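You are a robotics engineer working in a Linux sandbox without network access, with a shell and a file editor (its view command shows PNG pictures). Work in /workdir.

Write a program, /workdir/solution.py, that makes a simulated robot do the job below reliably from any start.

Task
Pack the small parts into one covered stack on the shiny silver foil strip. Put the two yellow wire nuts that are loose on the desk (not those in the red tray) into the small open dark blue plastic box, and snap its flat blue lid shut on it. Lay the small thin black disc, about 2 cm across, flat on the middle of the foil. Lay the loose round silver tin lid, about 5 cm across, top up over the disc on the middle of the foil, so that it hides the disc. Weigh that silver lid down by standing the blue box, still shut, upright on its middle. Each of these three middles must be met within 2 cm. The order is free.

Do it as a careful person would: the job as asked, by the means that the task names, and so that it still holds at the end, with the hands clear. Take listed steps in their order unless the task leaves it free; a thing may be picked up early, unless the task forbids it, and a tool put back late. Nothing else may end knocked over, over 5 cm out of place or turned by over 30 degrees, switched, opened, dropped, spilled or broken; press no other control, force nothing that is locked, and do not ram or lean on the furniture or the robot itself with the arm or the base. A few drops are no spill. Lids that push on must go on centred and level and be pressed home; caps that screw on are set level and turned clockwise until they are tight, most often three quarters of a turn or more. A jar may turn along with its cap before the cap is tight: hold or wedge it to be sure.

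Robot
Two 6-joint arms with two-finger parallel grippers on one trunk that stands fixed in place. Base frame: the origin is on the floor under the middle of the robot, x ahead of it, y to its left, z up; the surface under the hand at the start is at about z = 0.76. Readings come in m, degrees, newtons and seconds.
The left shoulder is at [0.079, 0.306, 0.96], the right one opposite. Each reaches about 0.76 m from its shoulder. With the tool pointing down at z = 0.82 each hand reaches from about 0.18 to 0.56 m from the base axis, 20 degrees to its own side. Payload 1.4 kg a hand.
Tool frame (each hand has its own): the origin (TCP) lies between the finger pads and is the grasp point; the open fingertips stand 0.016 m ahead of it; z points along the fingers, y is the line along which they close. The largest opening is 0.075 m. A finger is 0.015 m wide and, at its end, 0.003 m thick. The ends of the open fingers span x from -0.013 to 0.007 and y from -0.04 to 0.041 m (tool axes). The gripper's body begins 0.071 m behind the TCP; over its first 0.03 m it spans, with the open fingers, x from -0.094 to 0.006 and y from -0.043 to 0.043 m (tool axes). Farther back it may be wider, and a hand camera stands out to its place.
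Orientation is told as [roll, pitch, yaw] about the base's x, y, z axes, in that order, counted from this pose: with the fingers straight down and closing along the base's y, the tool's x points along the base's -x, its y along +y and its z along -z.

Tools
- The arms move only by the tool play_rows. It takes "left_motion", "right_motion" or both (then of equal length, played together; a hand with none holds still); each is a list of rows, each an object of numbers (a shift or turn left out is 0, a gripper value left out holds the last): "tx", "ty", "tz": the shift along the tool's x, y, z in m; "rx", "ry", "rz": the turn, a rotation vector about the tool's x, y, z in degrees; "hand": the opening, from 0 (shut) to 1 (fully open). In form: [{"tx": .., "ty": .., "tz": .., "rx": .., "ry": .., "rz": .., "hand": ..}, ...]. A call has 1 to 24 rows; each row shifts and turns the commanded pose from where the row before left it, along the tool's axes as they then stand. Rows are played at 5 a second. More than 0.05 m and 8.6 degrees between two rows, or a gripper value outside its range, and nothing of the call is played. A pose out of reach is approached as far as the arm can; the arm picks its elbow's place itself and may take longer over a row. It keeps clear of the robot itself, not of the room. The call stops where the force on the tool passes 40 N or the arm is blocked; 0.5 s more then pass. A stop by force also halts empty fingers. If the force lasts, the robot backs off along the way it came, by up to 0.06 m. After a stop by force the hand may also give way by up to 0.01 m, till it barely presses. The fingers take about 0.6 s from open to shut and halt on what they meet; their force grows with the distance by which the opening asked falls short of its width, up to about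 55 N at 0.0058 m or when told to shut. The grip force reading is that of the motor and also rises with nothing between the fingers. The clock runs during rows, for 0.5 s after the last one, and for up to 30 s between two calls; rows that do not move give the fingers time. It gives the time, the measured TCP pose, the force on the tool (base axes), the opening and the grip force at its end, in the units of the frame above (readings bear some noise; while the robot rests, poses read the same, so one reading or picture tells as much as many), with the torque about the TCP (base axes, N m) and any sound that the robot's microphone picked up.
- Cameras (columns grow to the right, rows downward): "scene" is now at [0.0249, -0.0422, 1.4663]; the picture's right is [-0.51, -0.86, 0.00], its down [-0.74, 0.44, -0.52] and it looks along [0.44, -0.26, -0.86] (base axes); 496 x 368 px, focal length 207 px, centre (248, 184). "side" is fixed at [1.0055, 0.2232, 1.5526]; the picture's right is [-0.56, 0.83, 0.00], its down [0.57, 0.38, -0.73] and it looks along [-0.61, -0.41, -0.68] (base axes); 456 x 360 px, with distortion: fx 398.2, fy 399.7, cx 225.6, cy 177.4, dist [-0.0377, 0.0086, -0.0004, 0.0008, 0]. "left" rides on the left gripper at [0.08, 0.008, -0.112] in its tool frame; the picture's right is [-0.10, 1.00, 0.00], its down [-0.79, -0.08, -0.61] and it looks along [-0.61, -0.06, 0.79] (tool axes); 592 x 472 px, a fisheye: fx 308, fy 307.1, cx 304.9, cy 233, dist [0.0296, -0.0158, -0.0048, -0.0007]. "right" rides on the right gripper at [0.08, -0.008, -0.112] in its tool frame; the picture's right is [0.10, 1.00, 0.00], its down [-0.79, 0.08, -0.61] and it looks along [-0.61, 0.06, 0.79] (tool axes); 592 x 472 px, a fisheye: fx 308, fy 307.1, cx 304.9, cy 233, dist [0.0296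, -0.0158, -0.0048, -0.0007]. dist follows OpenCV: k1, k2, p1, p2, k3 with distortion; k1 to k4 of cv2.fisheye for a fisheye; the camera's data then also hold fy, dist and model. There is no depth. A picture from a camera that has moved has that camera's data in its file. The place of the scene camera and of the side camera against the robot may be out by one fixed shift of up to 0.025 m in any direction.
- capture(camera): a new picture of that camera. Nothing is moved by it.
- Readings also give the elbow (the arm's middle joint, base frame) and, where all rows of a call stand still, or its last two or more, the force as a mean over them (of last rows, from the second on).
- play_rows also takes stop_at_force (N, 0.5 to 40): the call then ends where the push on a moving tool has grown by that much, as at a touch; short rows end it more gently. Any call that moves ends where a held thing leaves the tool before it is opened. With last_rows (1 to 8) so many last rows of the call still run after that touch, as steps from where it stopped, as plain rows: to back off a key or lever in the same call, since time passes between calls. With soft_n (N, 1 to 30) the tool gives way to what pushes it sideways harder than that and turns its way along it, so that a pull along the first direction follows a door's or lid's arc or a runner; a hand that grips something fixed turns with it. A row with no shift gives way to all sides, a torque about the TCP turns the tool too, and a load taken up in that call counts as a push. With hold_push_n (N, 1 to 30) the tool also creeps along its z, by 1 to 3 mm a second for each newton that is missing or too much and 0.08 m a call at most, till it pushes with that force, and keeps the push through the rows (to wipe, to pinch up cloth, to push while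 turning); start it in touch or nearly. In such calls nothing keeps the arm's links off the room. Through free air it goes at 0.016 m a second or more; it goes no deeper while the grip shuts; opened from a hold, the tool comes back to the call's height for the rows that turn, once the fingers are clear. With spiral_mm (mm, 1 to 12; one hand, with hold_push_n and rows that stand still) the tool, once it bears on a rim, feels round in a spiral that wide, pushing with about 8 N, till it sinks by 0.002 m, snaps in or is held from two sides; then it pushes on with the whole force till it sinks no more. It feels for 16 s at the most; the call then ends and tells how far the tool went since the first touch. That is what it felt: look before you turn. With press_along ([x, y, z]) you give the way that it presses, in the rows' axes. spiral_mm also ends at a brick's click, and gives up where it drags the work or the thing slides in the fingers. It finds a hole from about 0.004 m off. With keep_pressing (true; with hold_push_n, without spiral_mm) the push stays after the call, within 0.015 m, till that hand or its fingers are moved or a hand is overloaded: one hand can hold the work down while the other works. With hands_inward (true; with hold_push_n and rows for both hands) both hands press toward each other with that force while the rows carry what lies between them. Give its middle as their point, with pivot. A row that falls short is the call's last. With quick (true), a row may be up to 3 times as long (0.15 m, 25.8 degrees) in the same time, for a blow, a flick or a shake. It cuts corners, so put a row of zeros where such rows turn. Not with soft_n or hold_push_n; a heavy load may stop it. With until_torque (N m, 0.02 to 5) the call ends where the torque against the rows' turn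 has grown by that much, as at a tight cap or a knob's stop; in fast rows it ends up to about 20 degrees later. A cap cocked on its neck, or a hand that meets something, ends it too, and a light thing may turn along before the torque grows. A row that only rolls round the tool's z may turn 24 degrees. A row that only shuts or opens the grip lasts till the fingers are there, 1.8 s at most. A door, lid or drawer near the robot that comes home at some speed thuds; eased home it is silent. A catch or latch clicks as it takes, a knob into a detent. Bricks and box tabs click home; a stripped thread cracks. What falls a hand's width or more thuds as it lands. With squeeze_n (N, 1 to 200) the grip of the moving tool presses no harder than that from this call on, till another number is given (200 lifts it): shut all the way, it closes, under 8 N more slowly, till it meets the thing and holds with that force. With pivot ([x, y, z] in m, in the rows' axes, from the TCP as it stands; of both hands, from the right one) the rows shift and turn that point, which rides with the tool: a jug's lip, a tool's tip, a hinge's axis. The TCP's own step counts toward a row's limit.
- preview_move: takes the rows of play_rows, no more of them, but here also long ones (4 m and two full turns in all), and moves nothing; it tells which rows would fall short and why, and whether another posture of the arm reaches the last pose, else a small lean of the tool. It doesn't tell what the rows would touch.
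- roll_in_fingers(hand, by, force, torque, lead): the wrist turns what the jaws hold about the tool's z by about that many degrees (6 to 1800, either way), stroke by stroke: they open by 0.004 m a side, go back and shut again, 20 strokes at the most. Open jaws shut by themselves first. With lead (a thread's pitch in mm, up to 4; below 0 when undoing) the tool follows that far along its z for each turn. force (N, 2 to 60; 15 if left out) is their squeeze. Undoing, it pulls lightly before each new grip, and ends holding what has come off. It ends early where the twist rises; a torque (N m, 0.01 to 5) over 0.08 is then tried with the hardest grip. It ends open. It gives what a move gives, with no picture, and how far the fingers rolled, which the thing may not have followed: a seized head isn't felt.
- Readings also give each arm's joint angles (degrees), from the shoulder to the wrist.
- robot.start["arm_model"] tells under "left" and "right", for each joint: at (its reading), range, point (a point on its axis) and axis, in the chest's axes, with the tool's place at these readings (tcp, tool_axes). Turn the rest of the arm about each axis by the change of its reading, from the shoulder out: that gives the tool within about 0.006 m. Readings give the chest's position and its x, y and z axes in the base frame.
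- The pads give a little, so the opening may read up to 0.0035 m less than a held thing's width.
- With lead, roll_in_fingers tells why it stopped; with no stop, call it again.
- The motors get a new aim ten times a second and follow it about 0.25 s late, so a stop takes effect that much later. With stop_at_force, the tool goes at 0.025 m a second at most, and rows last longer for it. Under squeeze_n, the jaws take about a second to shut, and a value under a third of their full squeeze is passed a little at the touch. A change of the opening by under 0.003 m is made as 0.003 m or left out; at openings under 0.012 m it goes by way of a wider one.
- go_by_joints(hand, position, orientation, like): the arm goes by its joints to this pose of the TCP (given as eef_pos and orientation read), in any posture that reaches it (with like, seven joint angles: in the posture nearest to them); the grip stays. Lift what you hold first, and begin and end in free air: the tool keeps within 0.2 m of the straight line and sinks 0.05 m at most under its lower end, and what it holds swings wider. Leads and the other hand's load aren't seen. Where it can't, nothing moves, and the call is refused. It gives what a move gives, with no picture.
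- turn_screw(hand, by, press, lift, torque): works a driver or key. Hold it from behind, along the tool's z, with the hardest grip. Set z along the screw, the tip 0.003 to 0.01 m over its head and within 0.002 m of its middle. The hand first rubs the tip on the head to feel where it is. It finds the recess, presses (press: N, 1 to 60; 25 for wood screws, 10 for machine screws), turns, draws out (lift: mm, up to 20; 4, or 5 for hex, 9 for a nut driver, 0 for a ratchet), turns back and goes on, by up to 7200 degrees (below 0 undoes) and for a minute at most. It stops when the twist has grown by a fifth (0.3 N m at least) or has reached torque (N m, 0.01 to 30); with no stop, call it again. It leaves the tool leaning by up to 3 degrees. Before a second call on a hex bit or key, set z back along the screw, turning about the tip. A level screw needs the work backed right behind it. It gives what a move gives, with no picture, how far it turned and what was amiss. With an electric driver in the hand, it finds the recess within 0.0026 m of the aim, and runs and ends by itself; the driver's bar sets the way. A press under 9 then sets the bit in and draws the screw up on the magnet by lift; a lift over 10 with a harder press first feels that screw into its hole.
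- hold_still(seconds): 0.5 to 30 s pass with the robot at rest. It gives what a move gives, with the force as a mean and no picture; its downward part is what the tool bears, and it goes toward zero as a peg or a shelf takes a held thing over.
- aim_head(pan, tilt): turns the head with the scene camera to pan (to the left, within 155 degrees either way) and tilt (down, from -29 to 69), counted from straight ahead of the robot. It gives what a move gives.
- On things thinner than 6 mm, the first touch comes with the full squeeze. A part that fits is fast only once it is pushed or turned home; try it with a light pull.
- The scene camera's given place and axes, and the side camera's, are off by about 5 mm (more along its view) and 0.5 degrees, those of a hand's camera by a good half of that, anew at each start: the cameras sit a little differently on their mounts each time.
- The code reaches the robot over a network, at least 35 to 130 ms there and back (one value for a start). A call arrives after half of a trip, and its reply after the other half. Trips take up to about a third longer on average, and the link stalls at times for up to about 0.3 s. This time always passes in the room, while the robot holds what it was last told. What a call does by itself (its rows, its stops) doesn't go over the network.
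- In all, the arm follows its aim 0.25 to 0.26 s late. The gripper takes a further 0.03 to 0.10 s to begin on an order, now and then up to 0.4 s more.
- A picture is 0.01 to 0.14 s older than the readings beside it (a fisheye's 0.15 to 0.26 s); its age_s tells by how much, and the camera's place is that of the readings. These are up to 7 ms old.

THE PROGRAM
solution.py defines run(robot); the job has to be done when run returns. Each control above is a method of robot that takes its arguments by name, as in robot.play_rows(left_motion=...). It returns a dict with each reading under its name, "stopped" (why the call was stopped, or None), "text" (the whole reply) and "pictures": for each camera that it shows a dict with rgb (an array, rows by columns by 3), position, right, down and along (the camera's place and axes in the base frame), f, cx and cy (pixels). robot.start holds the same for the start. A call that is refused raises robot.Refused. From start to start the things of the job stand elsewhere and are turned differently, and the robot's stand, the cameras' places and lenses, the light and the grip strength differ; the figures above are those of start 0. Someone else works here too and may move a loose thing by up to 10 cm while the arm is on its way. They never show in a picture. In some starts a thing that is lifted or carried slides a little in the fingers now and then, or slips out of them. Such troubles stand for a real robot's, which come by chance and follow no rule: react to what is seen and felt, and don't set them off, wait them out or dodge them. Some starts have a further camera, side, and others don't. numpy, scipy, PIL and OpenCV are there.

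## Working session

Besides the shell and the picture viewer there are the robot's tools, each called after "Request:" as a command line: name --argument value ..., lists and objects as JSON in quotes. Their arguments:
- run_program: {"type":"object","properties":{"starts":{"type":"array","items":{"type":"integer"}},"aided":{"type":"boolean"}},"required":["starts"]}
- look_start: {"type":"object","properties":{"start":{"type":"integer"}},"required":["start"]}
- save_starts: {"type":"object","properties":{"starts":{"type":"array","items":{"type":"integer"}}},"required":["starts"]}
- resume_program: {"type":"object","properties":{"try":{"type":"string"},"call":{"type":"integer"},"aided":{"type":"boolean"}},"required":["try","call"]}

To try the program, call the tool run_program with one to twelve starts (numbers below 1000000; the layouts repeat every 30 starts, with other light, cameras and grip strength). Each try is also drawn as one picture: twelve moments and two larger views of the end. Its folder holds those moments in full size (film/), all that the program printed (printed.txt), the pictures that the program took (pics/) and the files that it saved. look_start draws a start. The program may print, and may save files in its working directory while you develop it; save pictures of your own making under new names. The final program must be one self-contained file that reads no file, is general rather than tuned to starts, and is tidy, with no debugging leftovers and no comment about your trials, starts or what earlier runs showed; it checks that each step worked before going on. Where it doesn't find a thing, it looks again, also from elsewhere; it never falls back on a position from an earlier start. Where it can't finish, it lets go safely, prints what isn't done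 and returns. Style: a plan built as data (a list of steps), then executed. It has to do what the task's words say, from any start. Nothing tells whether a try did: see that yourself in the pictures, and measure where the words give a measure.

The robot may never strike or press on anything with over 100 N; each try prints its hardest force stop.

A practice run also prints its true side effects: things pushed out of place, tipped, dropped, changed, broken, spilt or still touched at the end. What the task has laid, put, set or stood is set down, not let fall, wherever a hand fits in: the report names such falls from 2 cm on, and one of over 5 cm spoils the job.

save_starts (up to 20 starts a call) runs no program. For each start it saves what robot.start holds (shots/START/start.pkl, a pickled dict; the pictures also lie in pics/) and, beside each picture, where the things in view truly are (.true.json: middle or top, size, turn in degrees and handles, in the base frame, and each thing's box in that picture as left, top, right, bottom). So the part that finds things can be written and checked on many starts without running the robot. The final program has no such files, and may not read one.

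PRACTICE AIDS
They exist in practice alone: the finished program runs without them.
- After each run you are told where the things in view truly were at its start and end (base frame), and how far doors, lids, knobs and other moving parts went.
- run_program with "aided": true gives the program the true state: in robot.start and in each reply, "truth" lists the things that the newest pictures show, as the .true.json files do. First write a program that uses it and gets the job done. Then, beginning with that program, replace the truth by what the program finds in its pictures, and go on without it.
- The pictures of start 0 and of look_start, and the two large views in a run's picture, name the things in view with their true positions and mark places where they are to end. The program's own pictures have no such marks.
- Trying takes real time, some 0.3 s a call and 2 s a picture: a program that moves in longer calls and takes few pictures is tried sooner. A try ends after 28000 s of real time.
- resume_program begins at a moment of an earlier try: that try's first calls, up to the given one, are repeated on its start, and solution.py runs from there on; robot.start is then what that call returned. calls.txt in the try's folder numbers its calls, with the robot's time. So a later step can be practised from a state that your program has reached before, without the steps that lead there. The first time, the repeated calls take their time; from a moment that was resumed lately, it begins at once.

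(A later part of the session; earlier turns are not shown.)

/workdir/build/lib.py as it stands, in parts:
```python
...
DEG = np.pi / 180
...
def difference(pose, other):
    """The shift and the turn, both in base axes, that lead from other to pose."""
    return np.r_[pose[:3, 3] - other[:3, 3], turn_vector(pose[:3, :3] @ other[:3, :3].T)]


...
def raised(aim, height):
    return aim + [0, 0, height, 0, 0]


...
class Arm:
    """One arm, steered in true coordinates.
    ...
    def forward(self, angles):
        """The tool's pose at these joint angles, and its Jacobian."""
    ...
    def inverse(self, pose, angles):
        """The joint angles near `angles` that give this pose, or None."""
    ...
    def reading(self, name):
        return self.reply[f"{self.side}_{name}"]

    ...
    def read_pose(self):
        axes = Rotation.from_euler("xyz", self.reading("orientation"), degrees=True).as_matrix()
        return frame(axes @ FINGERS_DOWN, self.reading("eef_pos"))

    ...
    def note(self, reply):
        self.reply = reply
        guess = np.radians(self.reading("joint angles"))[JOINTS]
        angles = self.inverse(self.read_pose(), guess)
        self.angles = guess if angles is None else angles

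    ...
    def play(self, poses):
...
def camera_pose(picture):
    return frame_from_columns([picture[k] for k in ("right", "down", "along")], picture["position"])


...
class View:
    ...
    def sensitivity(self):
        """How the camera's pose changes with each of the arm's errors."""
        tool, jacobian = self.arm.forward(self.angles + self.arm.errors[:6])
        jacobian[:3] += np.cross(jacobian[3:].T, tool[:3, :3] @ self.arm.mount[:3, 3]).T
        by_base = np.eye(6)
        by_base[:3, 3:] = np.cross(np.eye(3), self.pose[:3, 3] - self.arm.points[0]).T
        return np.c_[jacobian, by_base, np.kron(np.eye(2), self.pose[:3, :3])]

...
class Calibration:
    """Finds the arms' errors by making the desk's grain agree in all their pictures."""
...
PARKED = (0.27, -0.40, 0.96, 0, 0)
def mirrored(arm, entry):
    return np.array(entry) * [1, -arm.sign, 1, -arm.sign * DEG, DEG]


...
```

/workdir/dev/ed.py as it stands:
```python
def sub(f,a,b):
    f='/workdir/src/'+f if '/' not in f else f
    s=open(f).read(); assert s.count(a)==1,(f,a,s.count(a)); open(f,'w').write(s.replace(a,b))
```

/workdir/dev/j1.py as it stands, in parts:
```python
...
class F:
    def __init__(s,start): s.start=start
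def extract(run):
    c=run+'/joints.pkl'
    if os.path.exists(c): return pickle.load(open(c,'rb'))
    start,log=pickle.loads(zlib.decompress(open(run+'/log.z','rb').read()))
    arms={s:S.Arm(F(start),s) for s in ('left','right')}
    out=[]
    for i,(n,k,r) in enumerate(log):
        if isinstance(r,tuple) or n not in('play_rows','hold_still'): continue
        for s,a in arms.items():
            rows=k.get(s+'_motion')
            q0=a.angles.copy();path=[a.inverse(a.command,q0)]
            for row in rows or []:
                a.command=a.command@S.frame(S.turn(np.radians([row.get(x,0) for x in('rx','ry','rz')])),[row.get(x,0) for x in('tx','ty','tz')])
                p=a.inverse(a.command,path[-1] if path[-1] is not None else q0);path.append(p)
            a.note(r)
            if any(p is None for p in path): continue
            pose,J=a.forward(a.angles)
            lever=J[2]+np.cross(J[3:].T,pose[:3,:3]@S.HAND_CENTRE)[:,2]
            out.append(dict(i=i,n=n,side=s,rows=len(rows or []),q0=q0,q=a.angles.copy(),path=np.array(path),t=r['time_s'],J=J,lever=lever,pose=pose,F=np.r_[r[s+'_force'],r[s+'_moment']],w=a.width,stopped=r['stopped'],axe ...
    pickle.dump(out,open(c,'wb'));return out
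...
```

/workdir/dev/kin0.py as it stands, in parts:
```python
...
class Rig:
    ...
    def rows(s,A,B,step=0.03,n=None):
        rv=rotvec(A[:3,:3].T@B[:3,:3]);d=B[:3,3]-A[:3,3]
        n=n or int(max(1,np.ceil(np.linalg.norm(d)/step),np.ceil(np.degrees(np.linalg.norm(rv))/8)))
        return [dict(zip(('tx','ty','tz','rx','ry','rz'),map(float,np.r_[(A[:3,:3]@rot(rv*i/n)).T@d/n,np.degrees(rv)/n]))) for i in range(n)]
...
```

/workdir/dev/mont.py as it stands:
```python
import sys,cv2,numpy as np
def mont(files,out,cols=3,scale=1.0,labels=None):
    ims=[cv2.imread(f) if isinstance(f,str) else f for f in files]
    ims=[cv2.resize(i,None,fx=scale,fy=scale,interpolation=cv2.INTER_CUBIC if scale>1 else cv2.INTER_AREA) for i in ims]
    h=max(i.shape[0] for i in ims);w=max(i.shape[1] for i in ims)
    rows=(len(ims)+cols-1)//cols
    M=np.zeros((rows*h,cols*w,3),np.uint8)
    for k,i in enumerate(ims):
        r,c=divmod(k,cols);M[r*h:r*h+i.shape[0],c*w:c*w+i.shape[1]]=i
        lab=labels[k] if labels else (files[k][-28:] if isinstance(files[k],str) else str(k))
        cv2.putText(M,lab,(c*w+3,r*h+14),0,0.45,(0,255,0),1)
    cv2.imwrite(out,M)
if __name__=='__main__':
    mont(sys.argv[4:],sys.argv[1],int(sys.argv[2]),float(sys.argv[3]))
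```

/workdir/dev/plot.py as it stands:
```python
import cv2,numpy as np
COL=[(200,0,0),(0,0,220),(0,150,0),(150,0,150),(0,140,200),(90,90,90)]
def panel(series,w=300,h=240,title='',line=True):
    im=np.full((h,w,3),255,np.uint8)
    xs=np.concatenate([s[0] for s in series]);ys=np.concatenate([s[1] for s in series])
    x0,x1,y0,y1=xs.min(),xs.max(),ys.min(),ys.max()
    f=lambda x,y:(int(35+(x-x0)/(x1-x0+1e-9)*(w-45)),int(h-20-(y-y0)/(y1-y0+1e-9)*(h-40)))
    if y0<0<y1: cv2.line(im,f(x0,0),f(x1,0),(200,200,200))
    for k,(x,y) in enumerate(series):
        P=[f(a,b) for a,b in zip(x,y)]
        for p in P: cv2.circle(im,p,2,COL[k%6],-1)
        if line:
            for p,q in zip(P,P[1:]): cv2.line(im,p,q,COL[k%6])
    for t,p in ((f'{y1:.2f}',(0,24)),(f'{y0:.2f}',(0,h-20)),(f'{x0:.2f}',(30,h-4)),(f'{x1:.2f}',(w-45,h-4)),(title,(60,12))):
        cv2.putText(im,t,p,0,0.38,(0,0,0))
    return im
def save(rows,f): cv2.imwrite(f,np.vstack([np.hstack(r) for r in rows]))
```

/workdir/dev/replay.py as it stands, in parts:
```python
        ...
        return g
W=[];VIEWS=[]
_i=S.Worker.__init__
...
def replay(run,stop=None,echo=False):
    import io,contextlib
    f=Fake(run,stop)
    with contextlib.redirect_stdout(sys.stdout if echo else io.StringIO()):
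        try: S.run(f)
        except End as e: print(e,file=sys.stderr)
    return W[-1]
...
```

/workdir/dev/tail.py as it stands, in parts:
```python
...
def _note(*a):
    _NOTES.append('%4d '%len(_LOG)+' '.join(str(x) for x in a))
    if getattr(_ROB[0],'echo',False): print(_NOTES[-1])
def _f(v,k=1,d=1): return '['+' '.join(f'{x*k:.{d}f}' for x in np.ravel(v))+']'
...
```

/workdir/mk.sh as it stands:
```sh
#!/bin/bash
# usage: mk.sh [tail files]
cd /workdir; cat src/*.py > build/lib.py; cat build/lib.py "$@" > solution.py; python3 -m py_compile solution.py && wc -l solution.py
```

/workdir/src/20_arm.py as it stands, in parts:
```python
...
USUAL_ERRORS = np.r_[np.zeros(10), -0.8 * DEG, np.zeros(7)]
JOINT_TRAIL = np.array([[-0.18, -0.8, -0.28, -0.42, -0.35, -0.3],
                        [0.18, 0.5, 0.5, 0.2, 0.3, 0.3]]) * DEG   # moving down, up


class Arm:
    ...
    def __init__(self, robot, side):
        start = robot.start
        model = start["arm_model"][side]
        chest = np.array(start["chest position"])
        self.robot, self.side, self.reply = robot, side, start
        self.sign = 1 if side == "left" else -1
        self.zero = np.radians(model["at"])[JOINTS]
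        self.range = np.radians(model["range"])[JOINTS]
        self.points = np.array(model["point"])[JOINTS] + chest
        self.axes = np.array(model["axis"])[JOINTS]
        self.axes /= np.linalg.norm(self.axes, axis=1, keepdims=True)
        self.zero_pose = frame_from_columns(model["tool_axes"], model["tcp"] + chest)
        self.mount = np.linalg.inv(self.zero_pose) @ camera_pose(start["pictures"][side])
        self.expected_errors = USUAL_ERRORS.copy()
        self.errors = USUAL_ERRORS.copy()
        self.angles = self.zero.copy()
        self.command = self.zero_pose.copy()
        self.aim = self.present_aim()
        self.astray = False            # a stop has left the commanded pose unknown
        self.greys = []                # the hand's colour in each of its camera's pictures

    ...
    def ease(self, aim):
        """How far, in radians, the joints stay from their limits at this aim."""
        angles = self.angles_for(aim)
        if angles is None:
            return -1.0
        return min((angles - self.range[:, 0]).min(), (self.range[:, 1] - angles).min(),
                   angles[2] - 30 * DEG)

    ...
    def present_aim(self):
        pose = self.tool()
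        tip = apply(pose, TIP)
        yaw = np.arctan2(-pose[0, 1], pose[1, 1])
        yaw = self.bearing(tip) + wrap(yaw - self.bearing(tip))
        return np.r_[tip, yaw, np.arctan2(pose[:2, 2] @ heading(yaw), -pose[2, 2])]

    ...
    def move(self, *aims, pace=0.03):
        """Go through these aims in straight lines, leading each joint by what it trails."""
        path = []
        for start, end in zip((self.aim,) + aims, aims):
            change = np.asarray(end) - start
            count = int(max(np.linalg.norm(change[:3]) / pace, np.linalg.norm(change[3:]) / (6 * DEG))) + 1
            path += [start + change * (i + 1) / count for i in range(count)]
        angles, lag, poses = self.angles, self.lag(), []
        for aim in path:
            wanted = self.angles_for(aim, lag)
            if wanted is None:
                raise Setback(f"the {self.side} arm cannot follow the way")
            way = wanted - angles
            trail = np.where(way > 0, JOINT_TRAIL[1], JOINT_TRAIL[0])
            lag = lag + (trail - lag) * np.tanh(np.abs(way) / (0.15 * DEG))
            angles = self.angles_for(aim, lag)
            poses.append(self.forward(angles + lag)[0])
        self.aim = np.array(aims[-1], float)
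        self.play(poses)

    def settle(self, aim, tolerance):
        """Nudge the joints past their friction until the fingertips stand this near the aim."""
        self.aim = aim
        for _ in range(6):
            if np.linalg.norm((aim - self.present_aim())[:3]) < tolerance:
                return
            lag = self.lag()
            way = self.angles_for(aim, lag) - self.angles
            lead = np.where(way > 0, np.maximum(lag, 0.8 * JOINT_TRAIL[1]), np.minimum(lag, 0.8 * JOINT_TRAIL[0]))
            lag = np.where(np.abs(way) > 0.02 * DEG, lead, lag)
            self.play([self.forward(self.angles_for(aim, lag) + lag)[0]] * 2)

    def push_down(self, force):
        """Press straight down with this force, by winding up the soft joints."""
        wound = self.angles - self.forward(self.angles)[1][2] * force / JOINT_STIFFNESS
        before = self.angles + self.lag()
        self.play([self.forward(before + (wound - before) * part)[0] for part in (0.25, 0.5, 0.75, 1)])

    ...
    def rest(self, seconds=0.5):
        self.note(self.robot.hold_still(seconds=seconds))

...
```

View /workdir/view/j3.png

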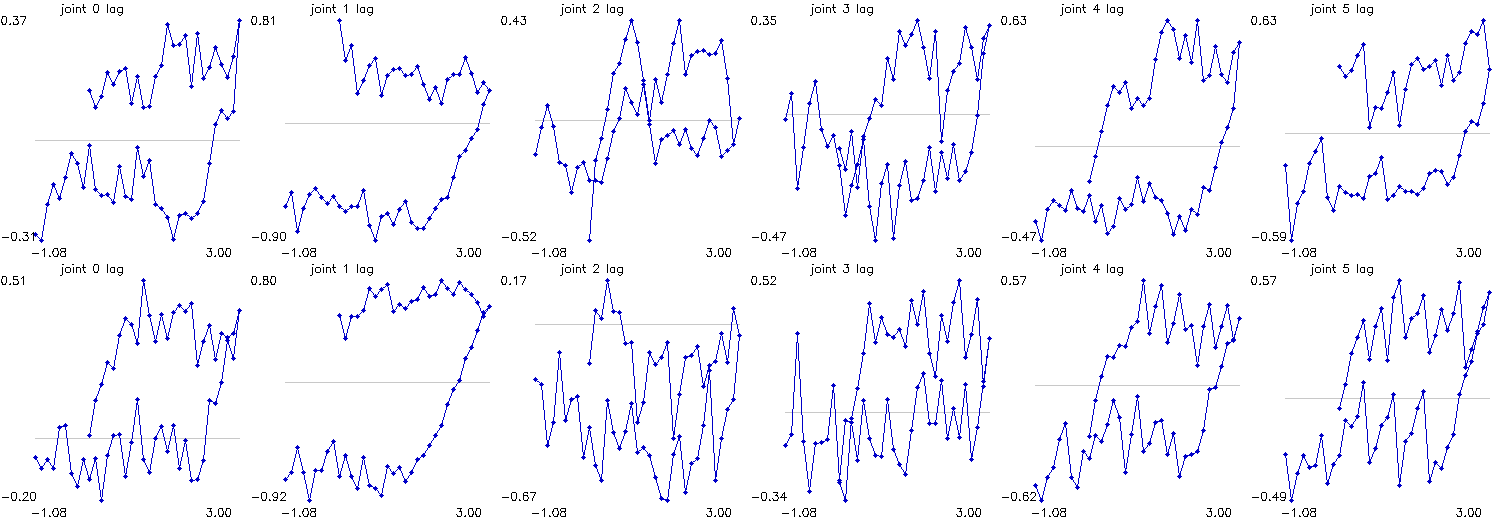

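```bash
cd /workdir; cat > dev/j4.py <<'EOF'
from j1 import *
np.set_printoptions(precision=3,suppress=True,linewidth=220)
start,log=pickle.loads(zlib.decompress(open(sys.argv[1]+'/log.z','rb').read()))
arms={s:S.Arm(F(start),s) for s in ('left','right')}
A=[];B=[];C=[];E=[]
for i,(n,k,r) in enumerate(log):
    if n in('play_rows','hold_still'):
        for a in arms.values(): a.note(r)
        a=arms['right'];jr=np.radians(a.reading('joint angles'))[S.JOINTS]
        A.append((a.angles-jr)/D);E.append(S.difference(a.read_pose(),a.forward(jr)[0]))
    if n=='capture':
        a=arms[k['camera']];p=S.camera_pose(r['pictures'][a.side])@np.linalg.inv(a.mount)
        B.append(S.difference(p,a.read_pose()));jr=np.radians(a.reading('joint angles'))[S.JOINTS]
        C.append((a.inverse(p,a.angles)-jr)/D)
k=np.r_[[1e3]*3,[1/D]*3]
print('pose-vs-joint deg',np.mean(A,0),np.std(A,0));print('  cart',np.mean(E,0)*k,np.std(E,0)*k)
if B: print('cam-vs-pose',np.mean(B,0)*k,np.std(B,0)*k);print('cam-vs-joint',np.mean(C,0),np.std(C,0))
print(log[5][2]['text']);print({k:v for k,v in log[5][2].items() if k!='text'})
EOF
python3 dev/j4.py runs/015_start0; python3 dev/j4.py runs/014_start0 | head -4
```

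```text
pose-vs-joint deg [-0.033  0.039 -0.055  0.015  0.002 -0.028] [0.036 0.045 0.062 0.058 0.043 0.05 ]
  cart [ 0.252 -0.122 -0.008 -0.002 -0.001 -0.005] [0.234 0.224 0.227 0.046 0.057 0.055]
time_s: 7.2
left_eef_pos: [0.2689, 0.4012, 0.9746]
left_orientation: [0.3, 0.0, 0.0]
left_force: [1.5, -0.2, 0.7]
left_moment: [0.03, 0.01, 0.0]
left_gripper_width: 0.0749
left_gripper_force: 0.0
left_joint angles: [-21.6, 0.0, 0.0, 105.8, 74.1, 90.3, -21.6]
left_elbow: [0.078, 0.307, 1.224]
right_eef_pos: [0.2927, -0.1392, 0.8904]
right_orientation: [0.1, 1.7, 17.4]
right_force: [-3.2, -3.4, -0.7]
right_moment: [0.02, -0.02, 0.04]
right_gripper_width: 0.0749
right_gripper_force: 0.1
right_joint angles: [32.0, 16.3, 0.0, 106.9, 58.3, 89.4, 14.6]
right_elbow: [0.1401, -0.2499, 1.213]
right joints allow a turn about the tool's z of: [100.0, -140.0]
chest position: [-0.0002, 0.0001, 0.96]
chest axes: [[1.0, 0.0, 0.0], [0.0, 1.0, 0.0], [0.0, 0.0, 1.0]]
head pan, tilt: [-30.8, 59.0]
{'stopped': None, 'time_s': 7.2, 'left_eef_pos': [0.2689, 0.4012, 0.9746], 'left_orientation': [0.3, 0.0, 0.0], 'left_force': [1.5, -0.2, 0.7], 'left_moment': [0.03, 0.01, 0.0], 'left_gripper_width': 0.0749, 'left_gripper_force': 0.0, 'left_joint angles': [-21.6, 0.0, 0.0, 105.8, 74.1, 90.3, -21.6], 'left_elbow': [0.078, 0.307, 1.224], 'right_eef_pos': [0.2927, -0.1392, 0.8904], 'right_orientation': [0.1, 1.7, 17.4], 'right_force': [-3.2, -3.4, -0.7], 'right_moment': [0.02, -0.02, 0.04], 'right_gripper_width': 0.0749, 'right_gripper_force': 0.1, 'right_joint angles': [32.0, 16.3, 0.0, 106.9, 58.3, 89.4, 14.6], 'right_elbow': [0.1401, -0.2499, 1.213], "right joints allow a turn about the tool's z of": [100.0, -140.0], 'chest position': [-0.0002, 0.0001, 0.96], 'chest axes': [[1.0, 0.0, 0.0], [0.0, 1.0, 0.0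], [0.0, 0.0, 1.0]], 'head pan, tilt': [-30.8, 59.0]}
pose-vs-joint deg [-0.016  0.044 -0.046  0.005 -0.001 -0.014] [0.041 0.043 0.059 0.052 0.039 0.054]
  cart [ 0.232 -0.086 -0.042 -0.003  0.001 -0.002] [0.22  0.21  0.218 0.041 0.052 0.056]
cam-vs-pose [-0.27  -0.078  0.13   0.012 -0.015 -0.012] [0.275 0.372 0.194 0.041 0.056 0.064]
cam-vs-joint [-0.007 -0.042  0.046 -0.015  0.005  0.007] [0.074 0.081 0.118 0.082 0.041 0.064]
```

```bash
cd /workdir; cat > dev/j5.py <<'EOF'
from j1 import *
from plot import *
np.set_printoptions(precision=2,suppress=True,linewidth=220)
HALF=np.array([0.2,0.65,0.2,0.2,0.3,0.3])*D
R=[]
for run,side in [('014_start0','right'),('014_start0','left'),('013_start2','right'),('013_start2','left')]:
    d=[x for x in extract('runs/'+run) if x['side']==side]
    st=np.zeros(6);rows=[]
    for x in d:
        for a,b in zip(x['path'],x['path'][1:]): st=np.clip(st+(b-a)/HALF,-1,1)
        if np.abs(x['path'][-1]-x['path'][0]).max()>1*D and x['t']>5: rows.append((st,(x['path'][-1]-x['q'])/D,x['lever'],x['q']/D,(x['path'][-1]-x['path'][-2])/D))
    st,lag,lev,q,v=map(np.array,zip(*rows));R.append([])
    print(run,side,len(st))
    for j in range(6):
        A=np.c_[st[:,j],np.ones(len(st)),lev[:,j],np.tanh(v[:,j]/2)]
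        p=np.linalg.lstsq(A,lag[:,j],rcond=None)[0]
        p0=np.linalg.lstsq(A[:,:2],lag[:,j],rcond=None)[0]
        print('  ',j,p0,'%.2f'%(lag[:,j]-A[:,:2]@p0).std(),p,'%.2f'%(lag[:,j]-A@p).std())
        up=st[:,j]>0;X=q[:,j] if j in(0,4,5) else lev[:,j]
        R[-1].append(panel([(X[up],lag[up,j]),(X[~up],lag[~up,j])],250,200,f'j{j}',False))
save(R,'view/j5.png')
EOF
python3 dev/j5.py
```

```text
014_start0 right 81
   0 [ 0.19 -0.03] 0.13 [ 0.19 -0.03  0.    0.07] 0.12
   1 [ 0.54 -0.31] 0.26 [0.53 0.19 1.43 0.24] 0.24
   2 [0.19 0.08] 0.29 [0.14 0.74 2.69 0.25] 0.27
   3 [0.1  0.11] 0.25 [0.06 0.09 2.73 0.17] 0.25
   4 [0.16 0.01] 0.14 [ 0.14  0.03 13.01  0.43] 0.13
   5 [0.23 0.02] 0.17 [   0.24   -0.03 1424.75    0.02] 0.16
014_start0 left 40
   0 [0.21 0.  ] 0.10 [ 0.21  0.    0.   -0.01] 0.10
   1 [ 0.54 -0.1 ] 0.28 [0.55 0.42 1.63 0.03] 0.26
   2 [ 0.38 -0.19] 0.35 [ 0.4   0.02  0.9  -0.07] 0.35
   3 [0.19 0.25] 0.24 [0.19 0.25 0.11 0.  ] 0.24
   4 [ 0.22 -0.08] 0.13 [ 0.21 -0.07  2.59  0.15] 0.13
   5 [ 0.38 -0.02] 0.17 [   0.42   -0.01 -248.36   -0.14] 0.15
013_start2 right 77
   0 [0.21 0.07] 0.15 [0.19 0.07 0.   0.14] 0.14
   1 [ 0.6  -0.32] 0.18 [ 0.6  -0.    0.99  0.09] 0.17
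   2 [0.38 0.1 ] 0.26 [ 0.4  -0.1  -0.76 -0.13] 0.25
   3 [0.21 0.15] 0.23 [ 0.17  0.18  3.18 -0.01] 0.22
   4 [ 0.19 -0.07] 0.16 [ 0.18 -0.06 -6.3   0.16] 0.16
   5 [0.31 0.12] 0.16 [  0.28   0.12 418.44   0.02] 0.16
013_start2 left 139
   0 [ 0.16 -0.07] 0.13 [ 0.16 -0.07  0.   -0.01] 0.13
   1 [ 0.59 -0.03] 0.25 [ 0.61  0.42  1.32 -0.03] 0.24
   2 [ 0.4  -0.14] 0.32 [ 0.41  0.38  2.16 -0.08] 0.32
   3 [0.2  0.22] 0.25 [ 0.19  0.23  2.08 -0.05] 0.25
   4 [ 0.11 -0.06] 0.14 [ 0.1  -0.05  1.62  0.25] 0.14
   5 [0.34 0.  ] 0.15 [   0.33    0.02 -198.57    0.01] 0.15
```

View /workdir/view/j5.png

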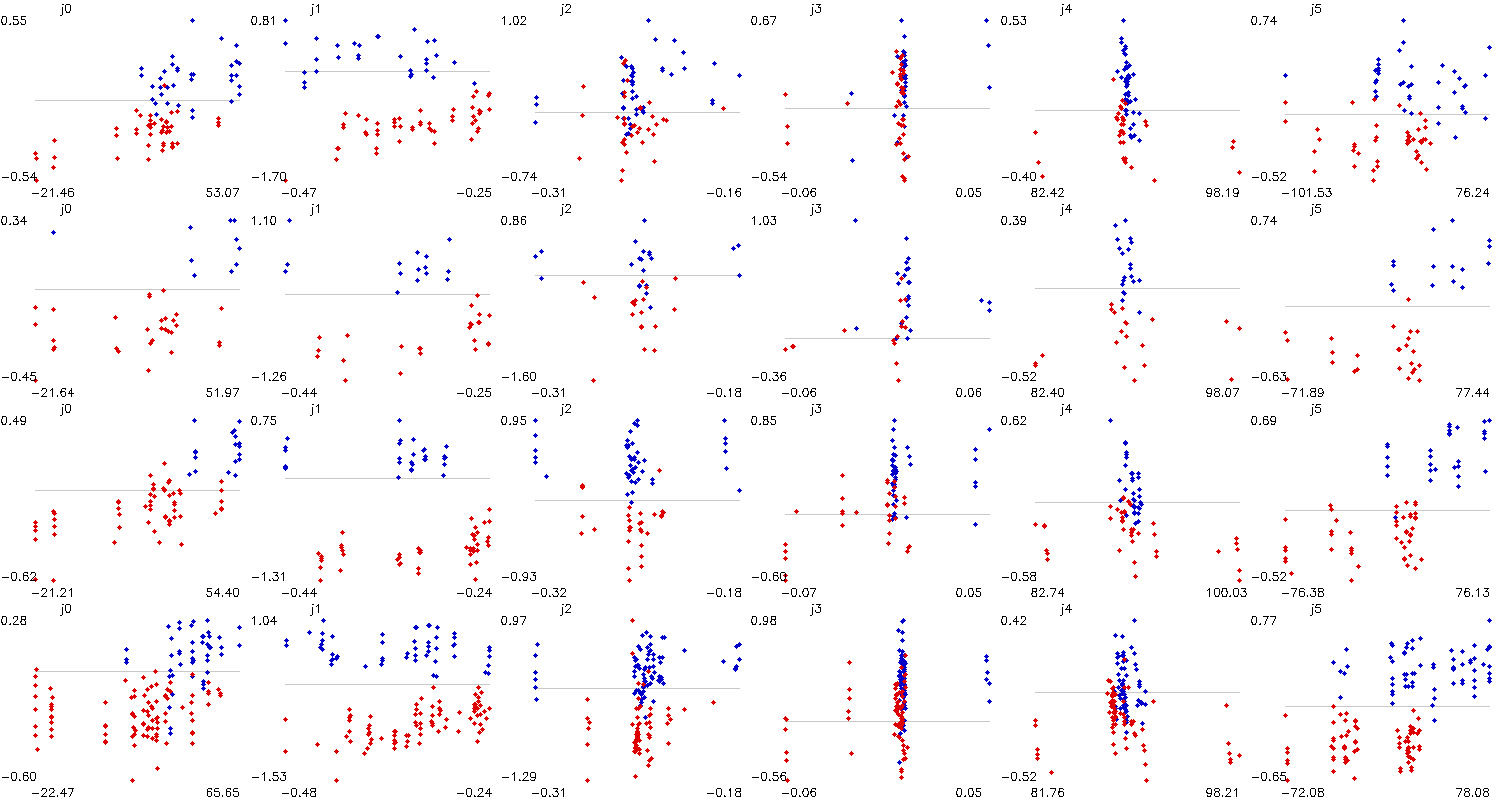

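```bash
cd /workdir; git init -q . 2>/dev/null; printf 'runs\nshots\npics\nview\nstart0\nbuild\n__pycache__\n*.pkl\n' > .gitignore; git add -A >/dev/null 2>&1; git -c user.name=a -c user.email=a@b commit -qm "state before arm rework"; ./mk.sh dev/tail.py; cat > dev/j6.py <<'EOF'
from replay import *
D=S.DEG
import j1
np.set_printoptions(precision=3)
rec=[]
oa=S.Calibration.add
def add(c,v):
    oa(c,v)
    J=v.sensitivity()[:,:6]
    # joint changes that explain the slack
    W=1/S.SLACK_SPREAD
    dq=np.linalg.lstsq(np.r_[J*W[:,None],np.eye(6)/(0.5*D)],np.r_[v.slack*W,np.zeros(6)],rcond=None)[0]
    rec.append((len(S._LOG),v.arm.side,dq+S.JOINT_PLAY*np.clip(v.lag/(0.2*D),-1,1),v.lag,v.slack))
S.Calibration.add=add
S._note=lambda *a:None
run=sys.argv[1]
w=replay(run)
d=j1.extract(run);ST={}
HALF=np.array([0.2,0.65,0.2,0.2,0.3,0.3])*D
for side in('left','right'):
    st=np.zeros(6);sq=np.zeros(6)
    for x in d:
        if x['side']==side:
            for a,b in zip(x['path'],x['path'][1:]): st=np.clip(st+(b-a)/HALF,-1,1)
            ST[side,x['i']]=st
pickle.dump([(r,ST[r[1],r[0]-2]) for r in rec],open(run+'/play.pkl','wb'))
y=np.array([r[2] for r in rec])/D;lag=np.array([r[3] for r in rec])/D;st=np.array([ST[r[1],r[0]-2] for r in rec])
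print(len(y),'slack sd',np.std([r[4] for r in rec],0)*np.r_[[1e3]*3,[1/D]*3])
for j in range(6):
    out=[]
    for A in (np.c_[np.clip(lag[:,j]/0.2,-1,1)],np.c_[st[:,j]],np.c_[lag[:,j]],np.c_[st[:,j],lag[:,j]]):
        A=np.c_[A,np.ones(len(A))];p=np.linalg.lstsq(A,y[:,j],rcond=None)[0];out.append(f'{p[:-1]} {(y[:,j]-A@p).std():.3f}')
    print(j,'%.3f'%y[:,j].std(),' | '.join(out))
EOF
cd dev; sed -i "s#def extract(run):#def extract(run):#" j1.py; cd ..; (python3 dev/j6.py runs/014_start0 & python3 dev/j6.py runs/013_start2 > /tmp/b.txt 2>&1; wait; cat /tmp/b.txt)
```

```text
1657 solution.py
diverged at 92: play_rows for hold_still
2 slack sd [0.181 0.248 0.014 0.011 0.027 0.148]
0 0.058 [-0.074] 0.000 | [-0.025] 0.058 | [-0.035] 0.000 | [-0.052 -0.035] 0.000
1 0.013 [-0.01] 0.013 | [-0.01] 0.013 | [0.033] 0.000 | [-0.023  0.033] 0.000
2 0.002 [0.004] 0.000 | [0.002] 0.000 | [0.003] 0.000 | [ 0.007 -0.006] 0.000
3 0.001 [-0.001] 0.000 | [-0.002] 0.001 | [-0.005] 0.000 | [-0.002 -0.005] 0.000
4 0.005 [0.254] 0.000 | [-0.269] 0.000 | [1.269] 0.000 | [-0.246  0.11 ] 0.000
5 0.031 [0.031] 0.000 | [-0.14] 0.000 | [0.002] 0.000 | [-0.012  0.002] 0.000bash: git: command not found
Traceback (most recent call last):
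  File "/workdir/dev/j6.py", line 17, in <module>
    w=replay(run)
  File "/workdir/dev/replay.py", line 30, in replay
    try: S.run(f)
         ~~~~~^^^
  File "/workdir/solution.py", line 1648, in run
    try: _run(r)
         ~~~~^^^
  File "/workdir/solution.py", line 1574, in run
    locate(worker, each)
    ~~~~~~^^^^^^^^^^^^^^
  File "/workdir/solution.py", line 1559, in locate
    worker.survey_again()
    ~~~~~~~~~~~~~~~~~~~^^
  File "/workdir/solution.py", line 1227, in survey_again
    views.append(self.look(arm))
                 ~~~~~~~~~^^^^^
  File "/workdir/solution.py", line 1620, in g
    r=f(*a,**k)
  File "/workdir/solution.py", line 1191, in look
    view = self.picture(arm)
  File "/workdir/solution.py", line 1187, in picture
    self.views[arm] = View(arm, self.robot.capture(camera=arm.side)["pictures"][arm.side])
                                ~~~~~~~~~~~~~~~~~~^^^^^^^^^^^^^^^^^
  File "/workdir/solution.py", line 1605, in g
    if len(_LOG)>_CAP: raise KeyboardInterrupt('cap')
                       ^^^^^^^^^^^^^^^^^^^^^^^^^^^^^^
KeyboardInterrupt: cap
```

```bash
cd /workdir; rm -f .gitignore; cp -r src dev/src_v2; sed -i 's/^W=\[\];VIEWS=\[\]/W=[];VIEWS=[];S._CAP=1e9/' dev/replay.py; python3 dev/j6.py runs/014_start0
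```

```text
69 slack sd [0.21  0.196 0.206 0.032 0.038 0.064]
0 0.131 [-0.165] 0.043 | [-0.125] 0.047 | [-0.562] 0.058 | [-0.082 -0.246] 0.037
1 0.044 [-0.02] 0.041 | [-0.016] 0.041 | [-0.028] 0.042 | [-0.011 -0.01 ] 0.041
2 0.064 [0.008] 0.064 | [0.] 0.064 | [0.012] 0.064 | [-0.003  0.015] 0.064
3 0.044 [-0.011] 0.044 | [-0.004] 0.044 | [-0.033] 0.044 | [-0.002 -0.031] 0.044
4 0.048 [-0.054] 0.030 | [-0.03] 0.039 | [-0.193] 0.029 | [-0.002 -0.188] 0.028
5 0.047 [-0.033] 0.039 | [-0.027] 0.038 | [-0.081] 0.038 | [-0.016 -0.044] 0.037end of log
```

```bash
cd /workdir; cat > /tmp/e.py <<'EOF'
import sys;sys.path.insert(0,'/workdir/dev')
from ed import sub
sub('20_arm.py','''JOINT_TRAIL = np.array([[-0.18, -0.8, -0.28, -0.42, -0.35, -0.3],
                        [0.18, 0.5, 0.5, 0.2, 0.3, 0.3]]) * DEG   # moving down, up
''','''JOINT_TRAIL = np.array([0.2, 0.6, 0.25, 0.17, 0.22, 0.3]) * DEG   # by which friction holds it back
USUAL_DRIFT = np.array([0, -0.2, 0, 0.15, 0, 0]) * DEG        # what it lags beyond that
''')
sub('20_arm.py','''        self.astray = False ''','''        self.drag = np.zeros(6)        # from -1 to 1: which way friction holds each joint back
        self.astray = False ''')
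sub('20_arm.py','''        angles, lag, poses = self.angles, self.lag(), []
''','''        angles, lag, poses = self.angles, self.lag(), []
        drift = np.clip(lag - JOINT_TRAIL * self.drag, -0.8 * DEG, 0.8 * DEG)
''')
sub('20_arm.py','''            trail = np.where(way > 0, JOINT_TRAIL[1], JOINT_TRAIL[0])
            lag = lag + (trail - lag) * np.tanh(np.abs(way) / (0.15 * DEG))
''','''            self.drag += (np.sign(way) - self.drag) * np.tanh(np.abs(way) / (0.25 * DEG))
            drift += 0.08 * (USUAL_DRIFT - drift)
            lag = drift + JOINT_TRAIL * self.drag
''')
s=open('/workdir/src/20_arm.py').read()
a=s.index('    def settle(');b=s.index('    def push_down')
s=s[:a]+'''    def miss(self):
        """From the fingertips to where they were last sent."""
        return (self.aim - self.present_aim())[:3]

    def settle(self, tolerance):
        """Nudge the hand until the fingertips stand this near their aim."""
        for _ in range(5):
            if np.linalg.norm(self.miss()) > tolerance:
                self.move(self.aim, self.aim)

'''+s[b:]
open('/workdir/src/20_arm.py','w').write(s)
EOF
python3 /tmp/e.py; cat > dev/exp7.py <<'EOF'

def _run(robot):
    arm=Arm(robot,'right');other=Arm(robot,'left')
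    other.move(mirrored(other,PARKED));rng=np.random.default_rng(1);E=[]
    for n in range(20):
        while True:
            home=np.r_[rng.uniform(0.23,0.48),rng.uniform(-0.3,0.05),0.87,rng.uniform(-0.8,1.2),0]
            if arm.ease(home)>0.1: break
        e=[]
        arm.move(raised(home,0.05),pace=0.025);e.append(arm.miss())
        arm.move(raised(home,0.012),raised(home,0.008),pace=0.012);e.append(arm.miss())
        arm.move(raised(home,0.003),raised(home,0.003),pace=0.012);e.append(arm.miss())
        for i in range(3): arm.move(arm.aim,arm.aim);e.append(arm.miss())
        arm.move(home,pace=0.002);e.append(arm.miss())
        arm.rest();e.append(arm.miss())
        E.append(e);_note(' '.join(_f(x,1e3) for x in e))
    E=np.array(E)*1e3
    print('mean',E.mean(0).round(2).tolist());print('sd',E.std(0).round(2).tolist())
EOF
sed -i "s/^_wrap(Arm,'settle'.*/_wrap(Arm,'settle',before=lambda a,t:(_N.__setitem__(0,len(_LOG))),after=lambda r,a,t:_note('settled',len(_LOG)-_N[0],_f(-a.miss(),1e3,2),_f((a.present_aim()-a.aim)[3:],1\/DEG,2)))/" dev/tail.py
./mk.sh dev/tail.py dev/exp7.py
```

```text
1676 solution.py
```

Request:
run_program --starts '[0]'

```text
start 0: the program ran to its end; ended at 201 s after 154 calls; force stops 0; side effects: none; picture: runs/016_start0/film.png
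truly, at the start (base frame, m): yellow wire nut middle [0.392, 0.072, 0.769], turned -41.0 degrees; blue pill box middle [0.376, -0.158, 0.781], turned -135.0 degrees; yellow wire nut middle [0.291, -0.127, 0.769], turned -74.0 degrees; lens cap middle [0.326, -0.078, 0.763], turned -115.0 degrees; antistatic bag middle [0.208, -0.123, 0.767], its own corners [[0.245, -0.056, 0.761], [0.144, -0.163, 0.76], [0.171, -0.188, 0.771], [0.271, -0.083, 0.774]], 100% lying open; wide screw tin lid middle [0.29, -0.021, 0.765], turned -135.0 degrees; blue pill box lid middle [0.24, -0.212, 0.763], turned -135.0 degrees; extension cord middle [0.314, -0.408, 0.766]; screw bag middle [0.413, -0.287, 0.765], its own corners [[0.37, -0.264, 0.765], [0.389, -0.33, 0.764], [0.453, -0.31, 0.765], [0.434, -0.246, 0.766]], 100% lying open; mounting screw middle [0.41, -0.3, 0.762], turned -27.0 degrees; mounting screw middle [0.413, -0.29, 0.763], turned -32.0 degrees; mounting screw middle [0.417, -0.28, 0.763], turned -39.0 degrees; long screwdriver middle [0.427, -0.385, 0.771], turned 22.0 degrees; clamp strap middle [0.467, -0.313, 0.785], slid to 0.0001 (shut 0.002, open 0.0); white dimmer knob middle [0.508, -0.259, 0.814], turned to -0.0 degrees (shut 0.0, open 300.0); wire stripper middle [0.421, -0.422, 0.765], turned 23.0 degrees
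truly, at the end (base frame, m): yellow wire nut middle [0.392, 0.072, 0.769], turned -41.0 degrees; blue pill box middle [0.376, -0.158, 0.781], turned -135.0 degrees; yellow wire nut middle [0.291, -0.127, 0.769], turned -74.0 degrees; lens cap middle [0.326, -0.078, 0.763], turned -115.0 degrees; antistatic bag middle [0.208, -0.123, 0.767], its own corners [[0.245, -0.056, 0.761], [0.144, -0.163, 0.76], [0.171, -0.188, 0.771], [0.271, -0.083, 0.774]], 100% lying open; wide screw tin lid middle [0.29, -0.021, 0.765], turned -135.0 degrees; loyalty card middle [0.522, -0.148, 0.76], turned -146.0 degrees; plastic vial middle [0.616, -0.109, 0.764], turned -131.0 degrees; white dimmer knob middle [0.508, -0.259, 0.814], turned to -0.0 degrees (shut 0.0, open 300.0); white dimmer middle [0.508, -0.259, 0.793], turned -127.0 degrees; wide screw tin middle [0.456, 0.238, 0.779], turned 149.0 degrees; black patch cable middle [0.653, 0.041, 0.763]; blue pill box lid middle [0.24, -0.212, 0.763], turned -135.0 degrees; white metal box middle [0.503, -0.265, 0.78], turned -127.0 degrees; desk display middle [0.68, -0.05, 0.81], turned -79.0 degrees; mounting screw middle [0.417, -0.28, 0.763], turned -39.0 degrees
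truly, parts that move: clamp strap slides from 2 (shut) to 0 (open) mm: 0.1 at the start, 0.1 to 0.1 on the way, 0.1 at the end; white dimmer knob turns from 0 (shut) to 300 (open) degrees: -0 at the start, -0 to -0 on the way, -0 at the end; wire stripper handle turns from 0 (shut) to 18 (open) degrees: 0 at the start, 0 to 0 on the way, 0 at the end
CRASH 1668, in _run
    arm.move(raised(home,0.05),pace=0.025);e.append(arm.miss())
    ~~~~~~~~^^^^^^^^^^^^^^^^^^^^^^^^^^^^^^
  File "solution.py", line 271, in move
    self.play(poses)
    ~~~~~~~~~^^^^^^^
  File "solution.py", line 249, in play
    raise Setback(f"the {self.side} arm was stopped: {self.reply['stopped'] or 'out of reach'}")
<run_path>.Setback: the right arm was stopped: out of reach
```

```bash
cd /workdir; cat runs/016_start0/notes.txt | cut -c1-200 | head -24; python3 - <<'EOF'
import re,numpy as np
E=[[list(map(float,x.split())) for x in re.findall(r'\[([^\]]*)\]',l)] for l in open('runs/016_start0/notes.txt') if l.count('[')==8]
E=np.array(E);print(E.mean(0).round(2));print(E.std(0).round(2))
import pickle,zlib
s,L=pickle.loads(zlib.decompress(open('runs/016_start0/log.z','rb').read()));print(L[-1][2]['text'])
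EOF
```

```text
   9 [-0.3 1.1 -1.7] [1.4 0.7 1.7] [0.7 -1.0 -0.2] [1.0 -0.3 1.4] [-0.1 0.6 -0.6] [-0.9 0.4 -0.9] [0.4 1.0 2.1] [0.3 1.2 2.0]
  17 [-0.5 1.8 -0.4] [0.6 0.4 0.1] [0.3 0.2 -1.8] [0.2 0.4 1.0] [0.1 0.3 1.0] [0.4 0.1 0.3] [-1.1 -0.2 -1.8] [-1.0 -0.2 -1.8]
  25 [0.4 -0.1 1.9] [0.9 -0.4 -2.1] [1.9 -0.3 2.0] [0.5 -0.2 2.0] [-1.8 -0.9 -3.5] [-0.5 -0.4 -2.7] [0.3 0.6 1.6] [0.4 0.6 1.7]
  33 [-0.2 0.2 -2.0] [1.1 0.4 -0.6] [-0.5 0.1 0.1] [0.8 1.9 2.6] [0.8 -0.2 -0.5] [-0.2 -1.0 -2.4] [-0.3 -0.2 0.7] [-0.4 -0.2 0.8]
  41 [0.9 0.9 0.4] [0.0 0.4 -1.7] [-1.1 0.1 -0.3] [0.0 -0.5 0.3] [0.6 -0.2 0.6] [1.2 0.2 0.5] [0.4 0.2 -0.0] [0.2 0.1 -0.1]
  49 [0.6 1.3 -0.1] [0.3 0.2 -0.6] [0.5 0.3 -0.7] [1.0 0.5 3.0] [0.4 -0.6 -1.1] [-0.2 -0.5 -1.0] [-0.9 -0.1 -1.0] [-0.9 0.1 -0.9]
  57 [-0.2 -1.0 -0.6] [1.6 -0.7 0.2] [0.5 0.3 0.2] [-0.6 0.4 0.1] [-0.2 0.7 -0.2] [0.8 0.8 0.4] [-0.7 -0.3 -1.1] [-0.5 0.0 -0.9]
  65 [0.4 -0.1 0.9] [0.9 -0.6 -1.4] [0.1 -1.0 -0.7] [-0.4 0.6 1.4] [0.1 0.3 0.7] [0.3 1.1 0.2] [-1.2 -0.8 -2.0] [-1.1 -0.7 -2.0]
  73 [0.8 -0.3 -1.0] [0.6 0.4 0.4] [0.6 0.4 1.3] [0.5 -0.3 0.4] [0.2 0.5 0.4] [0.3 -0.4 0.1] [-0.1 0.6 -1.8] [-0.1 0.6 -1.7]
  81 [0.9 0.4 1.5] [-0.0 0.1 -1.3] [-0.1 -0.1 0.4] [0.7 0.7 2.2] [-0.3 0.2 -2.3] [0.3 -0.4 0.1] [-0.3 0.3 0.9] [-0.2 0.3 0.9]
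  89 [0.7 0.8 -1.1] [0.6 -0.9 0.5] [0.6 -0.1 -0.4] [0.7 -0.1 1.3] [0.9 -0.3 -1.8] [-0.6 -0.1 -1.9] [-1.0 0.8 0.1] [-1.0 0.9 0.2]
  97 [-1.0 -1.7 -0.3] [1.9 -0.2 0.6] [1.9 0.7 2.4] [-1.5 -0.2 -1.0] [-1.4 -0.3 -1.7] [0.7 1.7 1.4] [0.0 -0.6 -0.9] [0.1 -0.6 -0.8]
 105 [0.6 -0.6 1.1] [-0.5 -0.3 -1.8] [0.7 0.4 0.7] [1.1 0.4 1.2] [0.4 0.2 0.3] [-1.4 -0.9 -2.0] [0.1 0.6 -0.3] [0.1 0.6 -0.3]
 113 [1.4 1.2 0.5] [-0.7 -0.0 -1.3] [0.3 1.5 0.6] [0.7 0.5 2.0] [-0.4 -0.6 0.3] [-0.8 -0.6 -2.4] [0.2 -0.0 -1.0] [0.3 -0.0 -1.0]
 121 [1.4 0.4 1.8] [-0.4 -0.8 -2.7] [0.7 1.1 0.6] [0.9 -0.2 0.8] [-0.3 -0.3 -1.0] [-0.6 -0.7 0.4] [1.4 0.8 0.7] [1.1 0.6 0.7]
 129 [0.6 0.0 -0.2] [-0.3 -0.2 -1.9] [0.7 0.5 0.9] [-0.6 0.7 1.1] [0.0 0.5 0.8] [0.4 -0.7 -0.3] [0.3 -0.6 -1.1] [0.3 -0.5 -1.1]
 137 [1.6 0.7 0.1] [-0.3 1.0 -2.1] [-0.1 0.3 0.2] [0.1 0.5 0.5] [0.2 0.5 0.5] [0.4 0.2 0.7] [-0.8 -0.3 -1.9] [-0.4 -0.2 -1.6]
 145 [-0.7 0.3 -1.4] [1.7 0.5 1.0] [-0.1 -1.0 0.4] [0.5 -1.0 0.4] [0.3 0.5 0.1] [0.2 0.1 0.0] [-0.2 -0.2 -0.7] [-0.2 -0.1 -0.7]
 153 [1.5 -0.4 1.6] [-0.4 1.5 -1.4] [-0.0 0.9 0.3] [0.5 -0.6 1.1] [0.4 -1.3 0.4] [0.2 -0.0 0.3] [0.0 0.9 -1.9] [0.0 0.7 -1.8]
 154 Traceback (most recent call last):
  File "solution.py", line 1649, in run
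    try: _run(r)
         ~~~~^^^
  File "solution.py", line 1668, in _run
[[ 0.47  0.26  0.05]
 [ 0.47  0.08 -0.76]
 [ 0.4   0.17  0.32]
 [ 0.32  0.17  1.15]
 [-0.01 -0.02 -0.4 ]
 [ 0.   -0.06 -0.48]
 [-0.18  0.13 -0.49]
 [-0.16  0.17 -0.44]]
[[0.75 0.83 1.16]
 [0.79 0.62 1.21]
 [0.69 0.66 0.93]
 [0.66 0.63 0.93]
 [0.65 0.55 1.19]
 [0.64 0.68 1.19]
 [0.64 0.54 1.21]
 [0.56 0.51 1.17]]
time_s: 201.2
left_eef_pos: [0.2679, 0.4012, 0.9752]
left_orientation: [0.2, 0.3, 0.0]
left_force: [1.2, -0.5, -0.1]
left_moment: [-0.02, -0.01, 0.0]
left_gripper_width: 0.0749
left_gripper_force: 0.0
left_joint angles: [-21.7, 0.0, 0.0, 105.7, 74.5, 90.3, -21.7]
left_elbow: [0.0791, 0.307, 1.2239]
right_eef_pos: [0.4032, -0.0136, 0.9329]
right_orientation: [0.4, 0.4, -12.5]
right_force: [-11.1, -8.0, -4.4]
right_moment: [-0.01, -0.04, 0.0]
right_gripper_width: 0.0749
right_gripper_force: 0.1
right_joint angles: [35.4, 51.9, 0.0, 40.5, 87.6, 89.4, 48.0]
right_elbow: [0.2461, -0.1678, 1.1228]
right hand out of reach, approached as far as the arm can: row 13 (row 13: joint 4 at its end (1 is at the shoulder); short by 0.009 m and 1.0 degrees)
right joints allow a turn about the tool's z of: [70.0, 0.0]
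chest position: [-0.0002, 0.0001, 0.96]
chest axes: [[1.0, 0.0, 0.0], [0.0, 1.0, 0.0], [0.0, 0.0, 1.0]]
head pan, tilt: [-30.8, 59.0]
```

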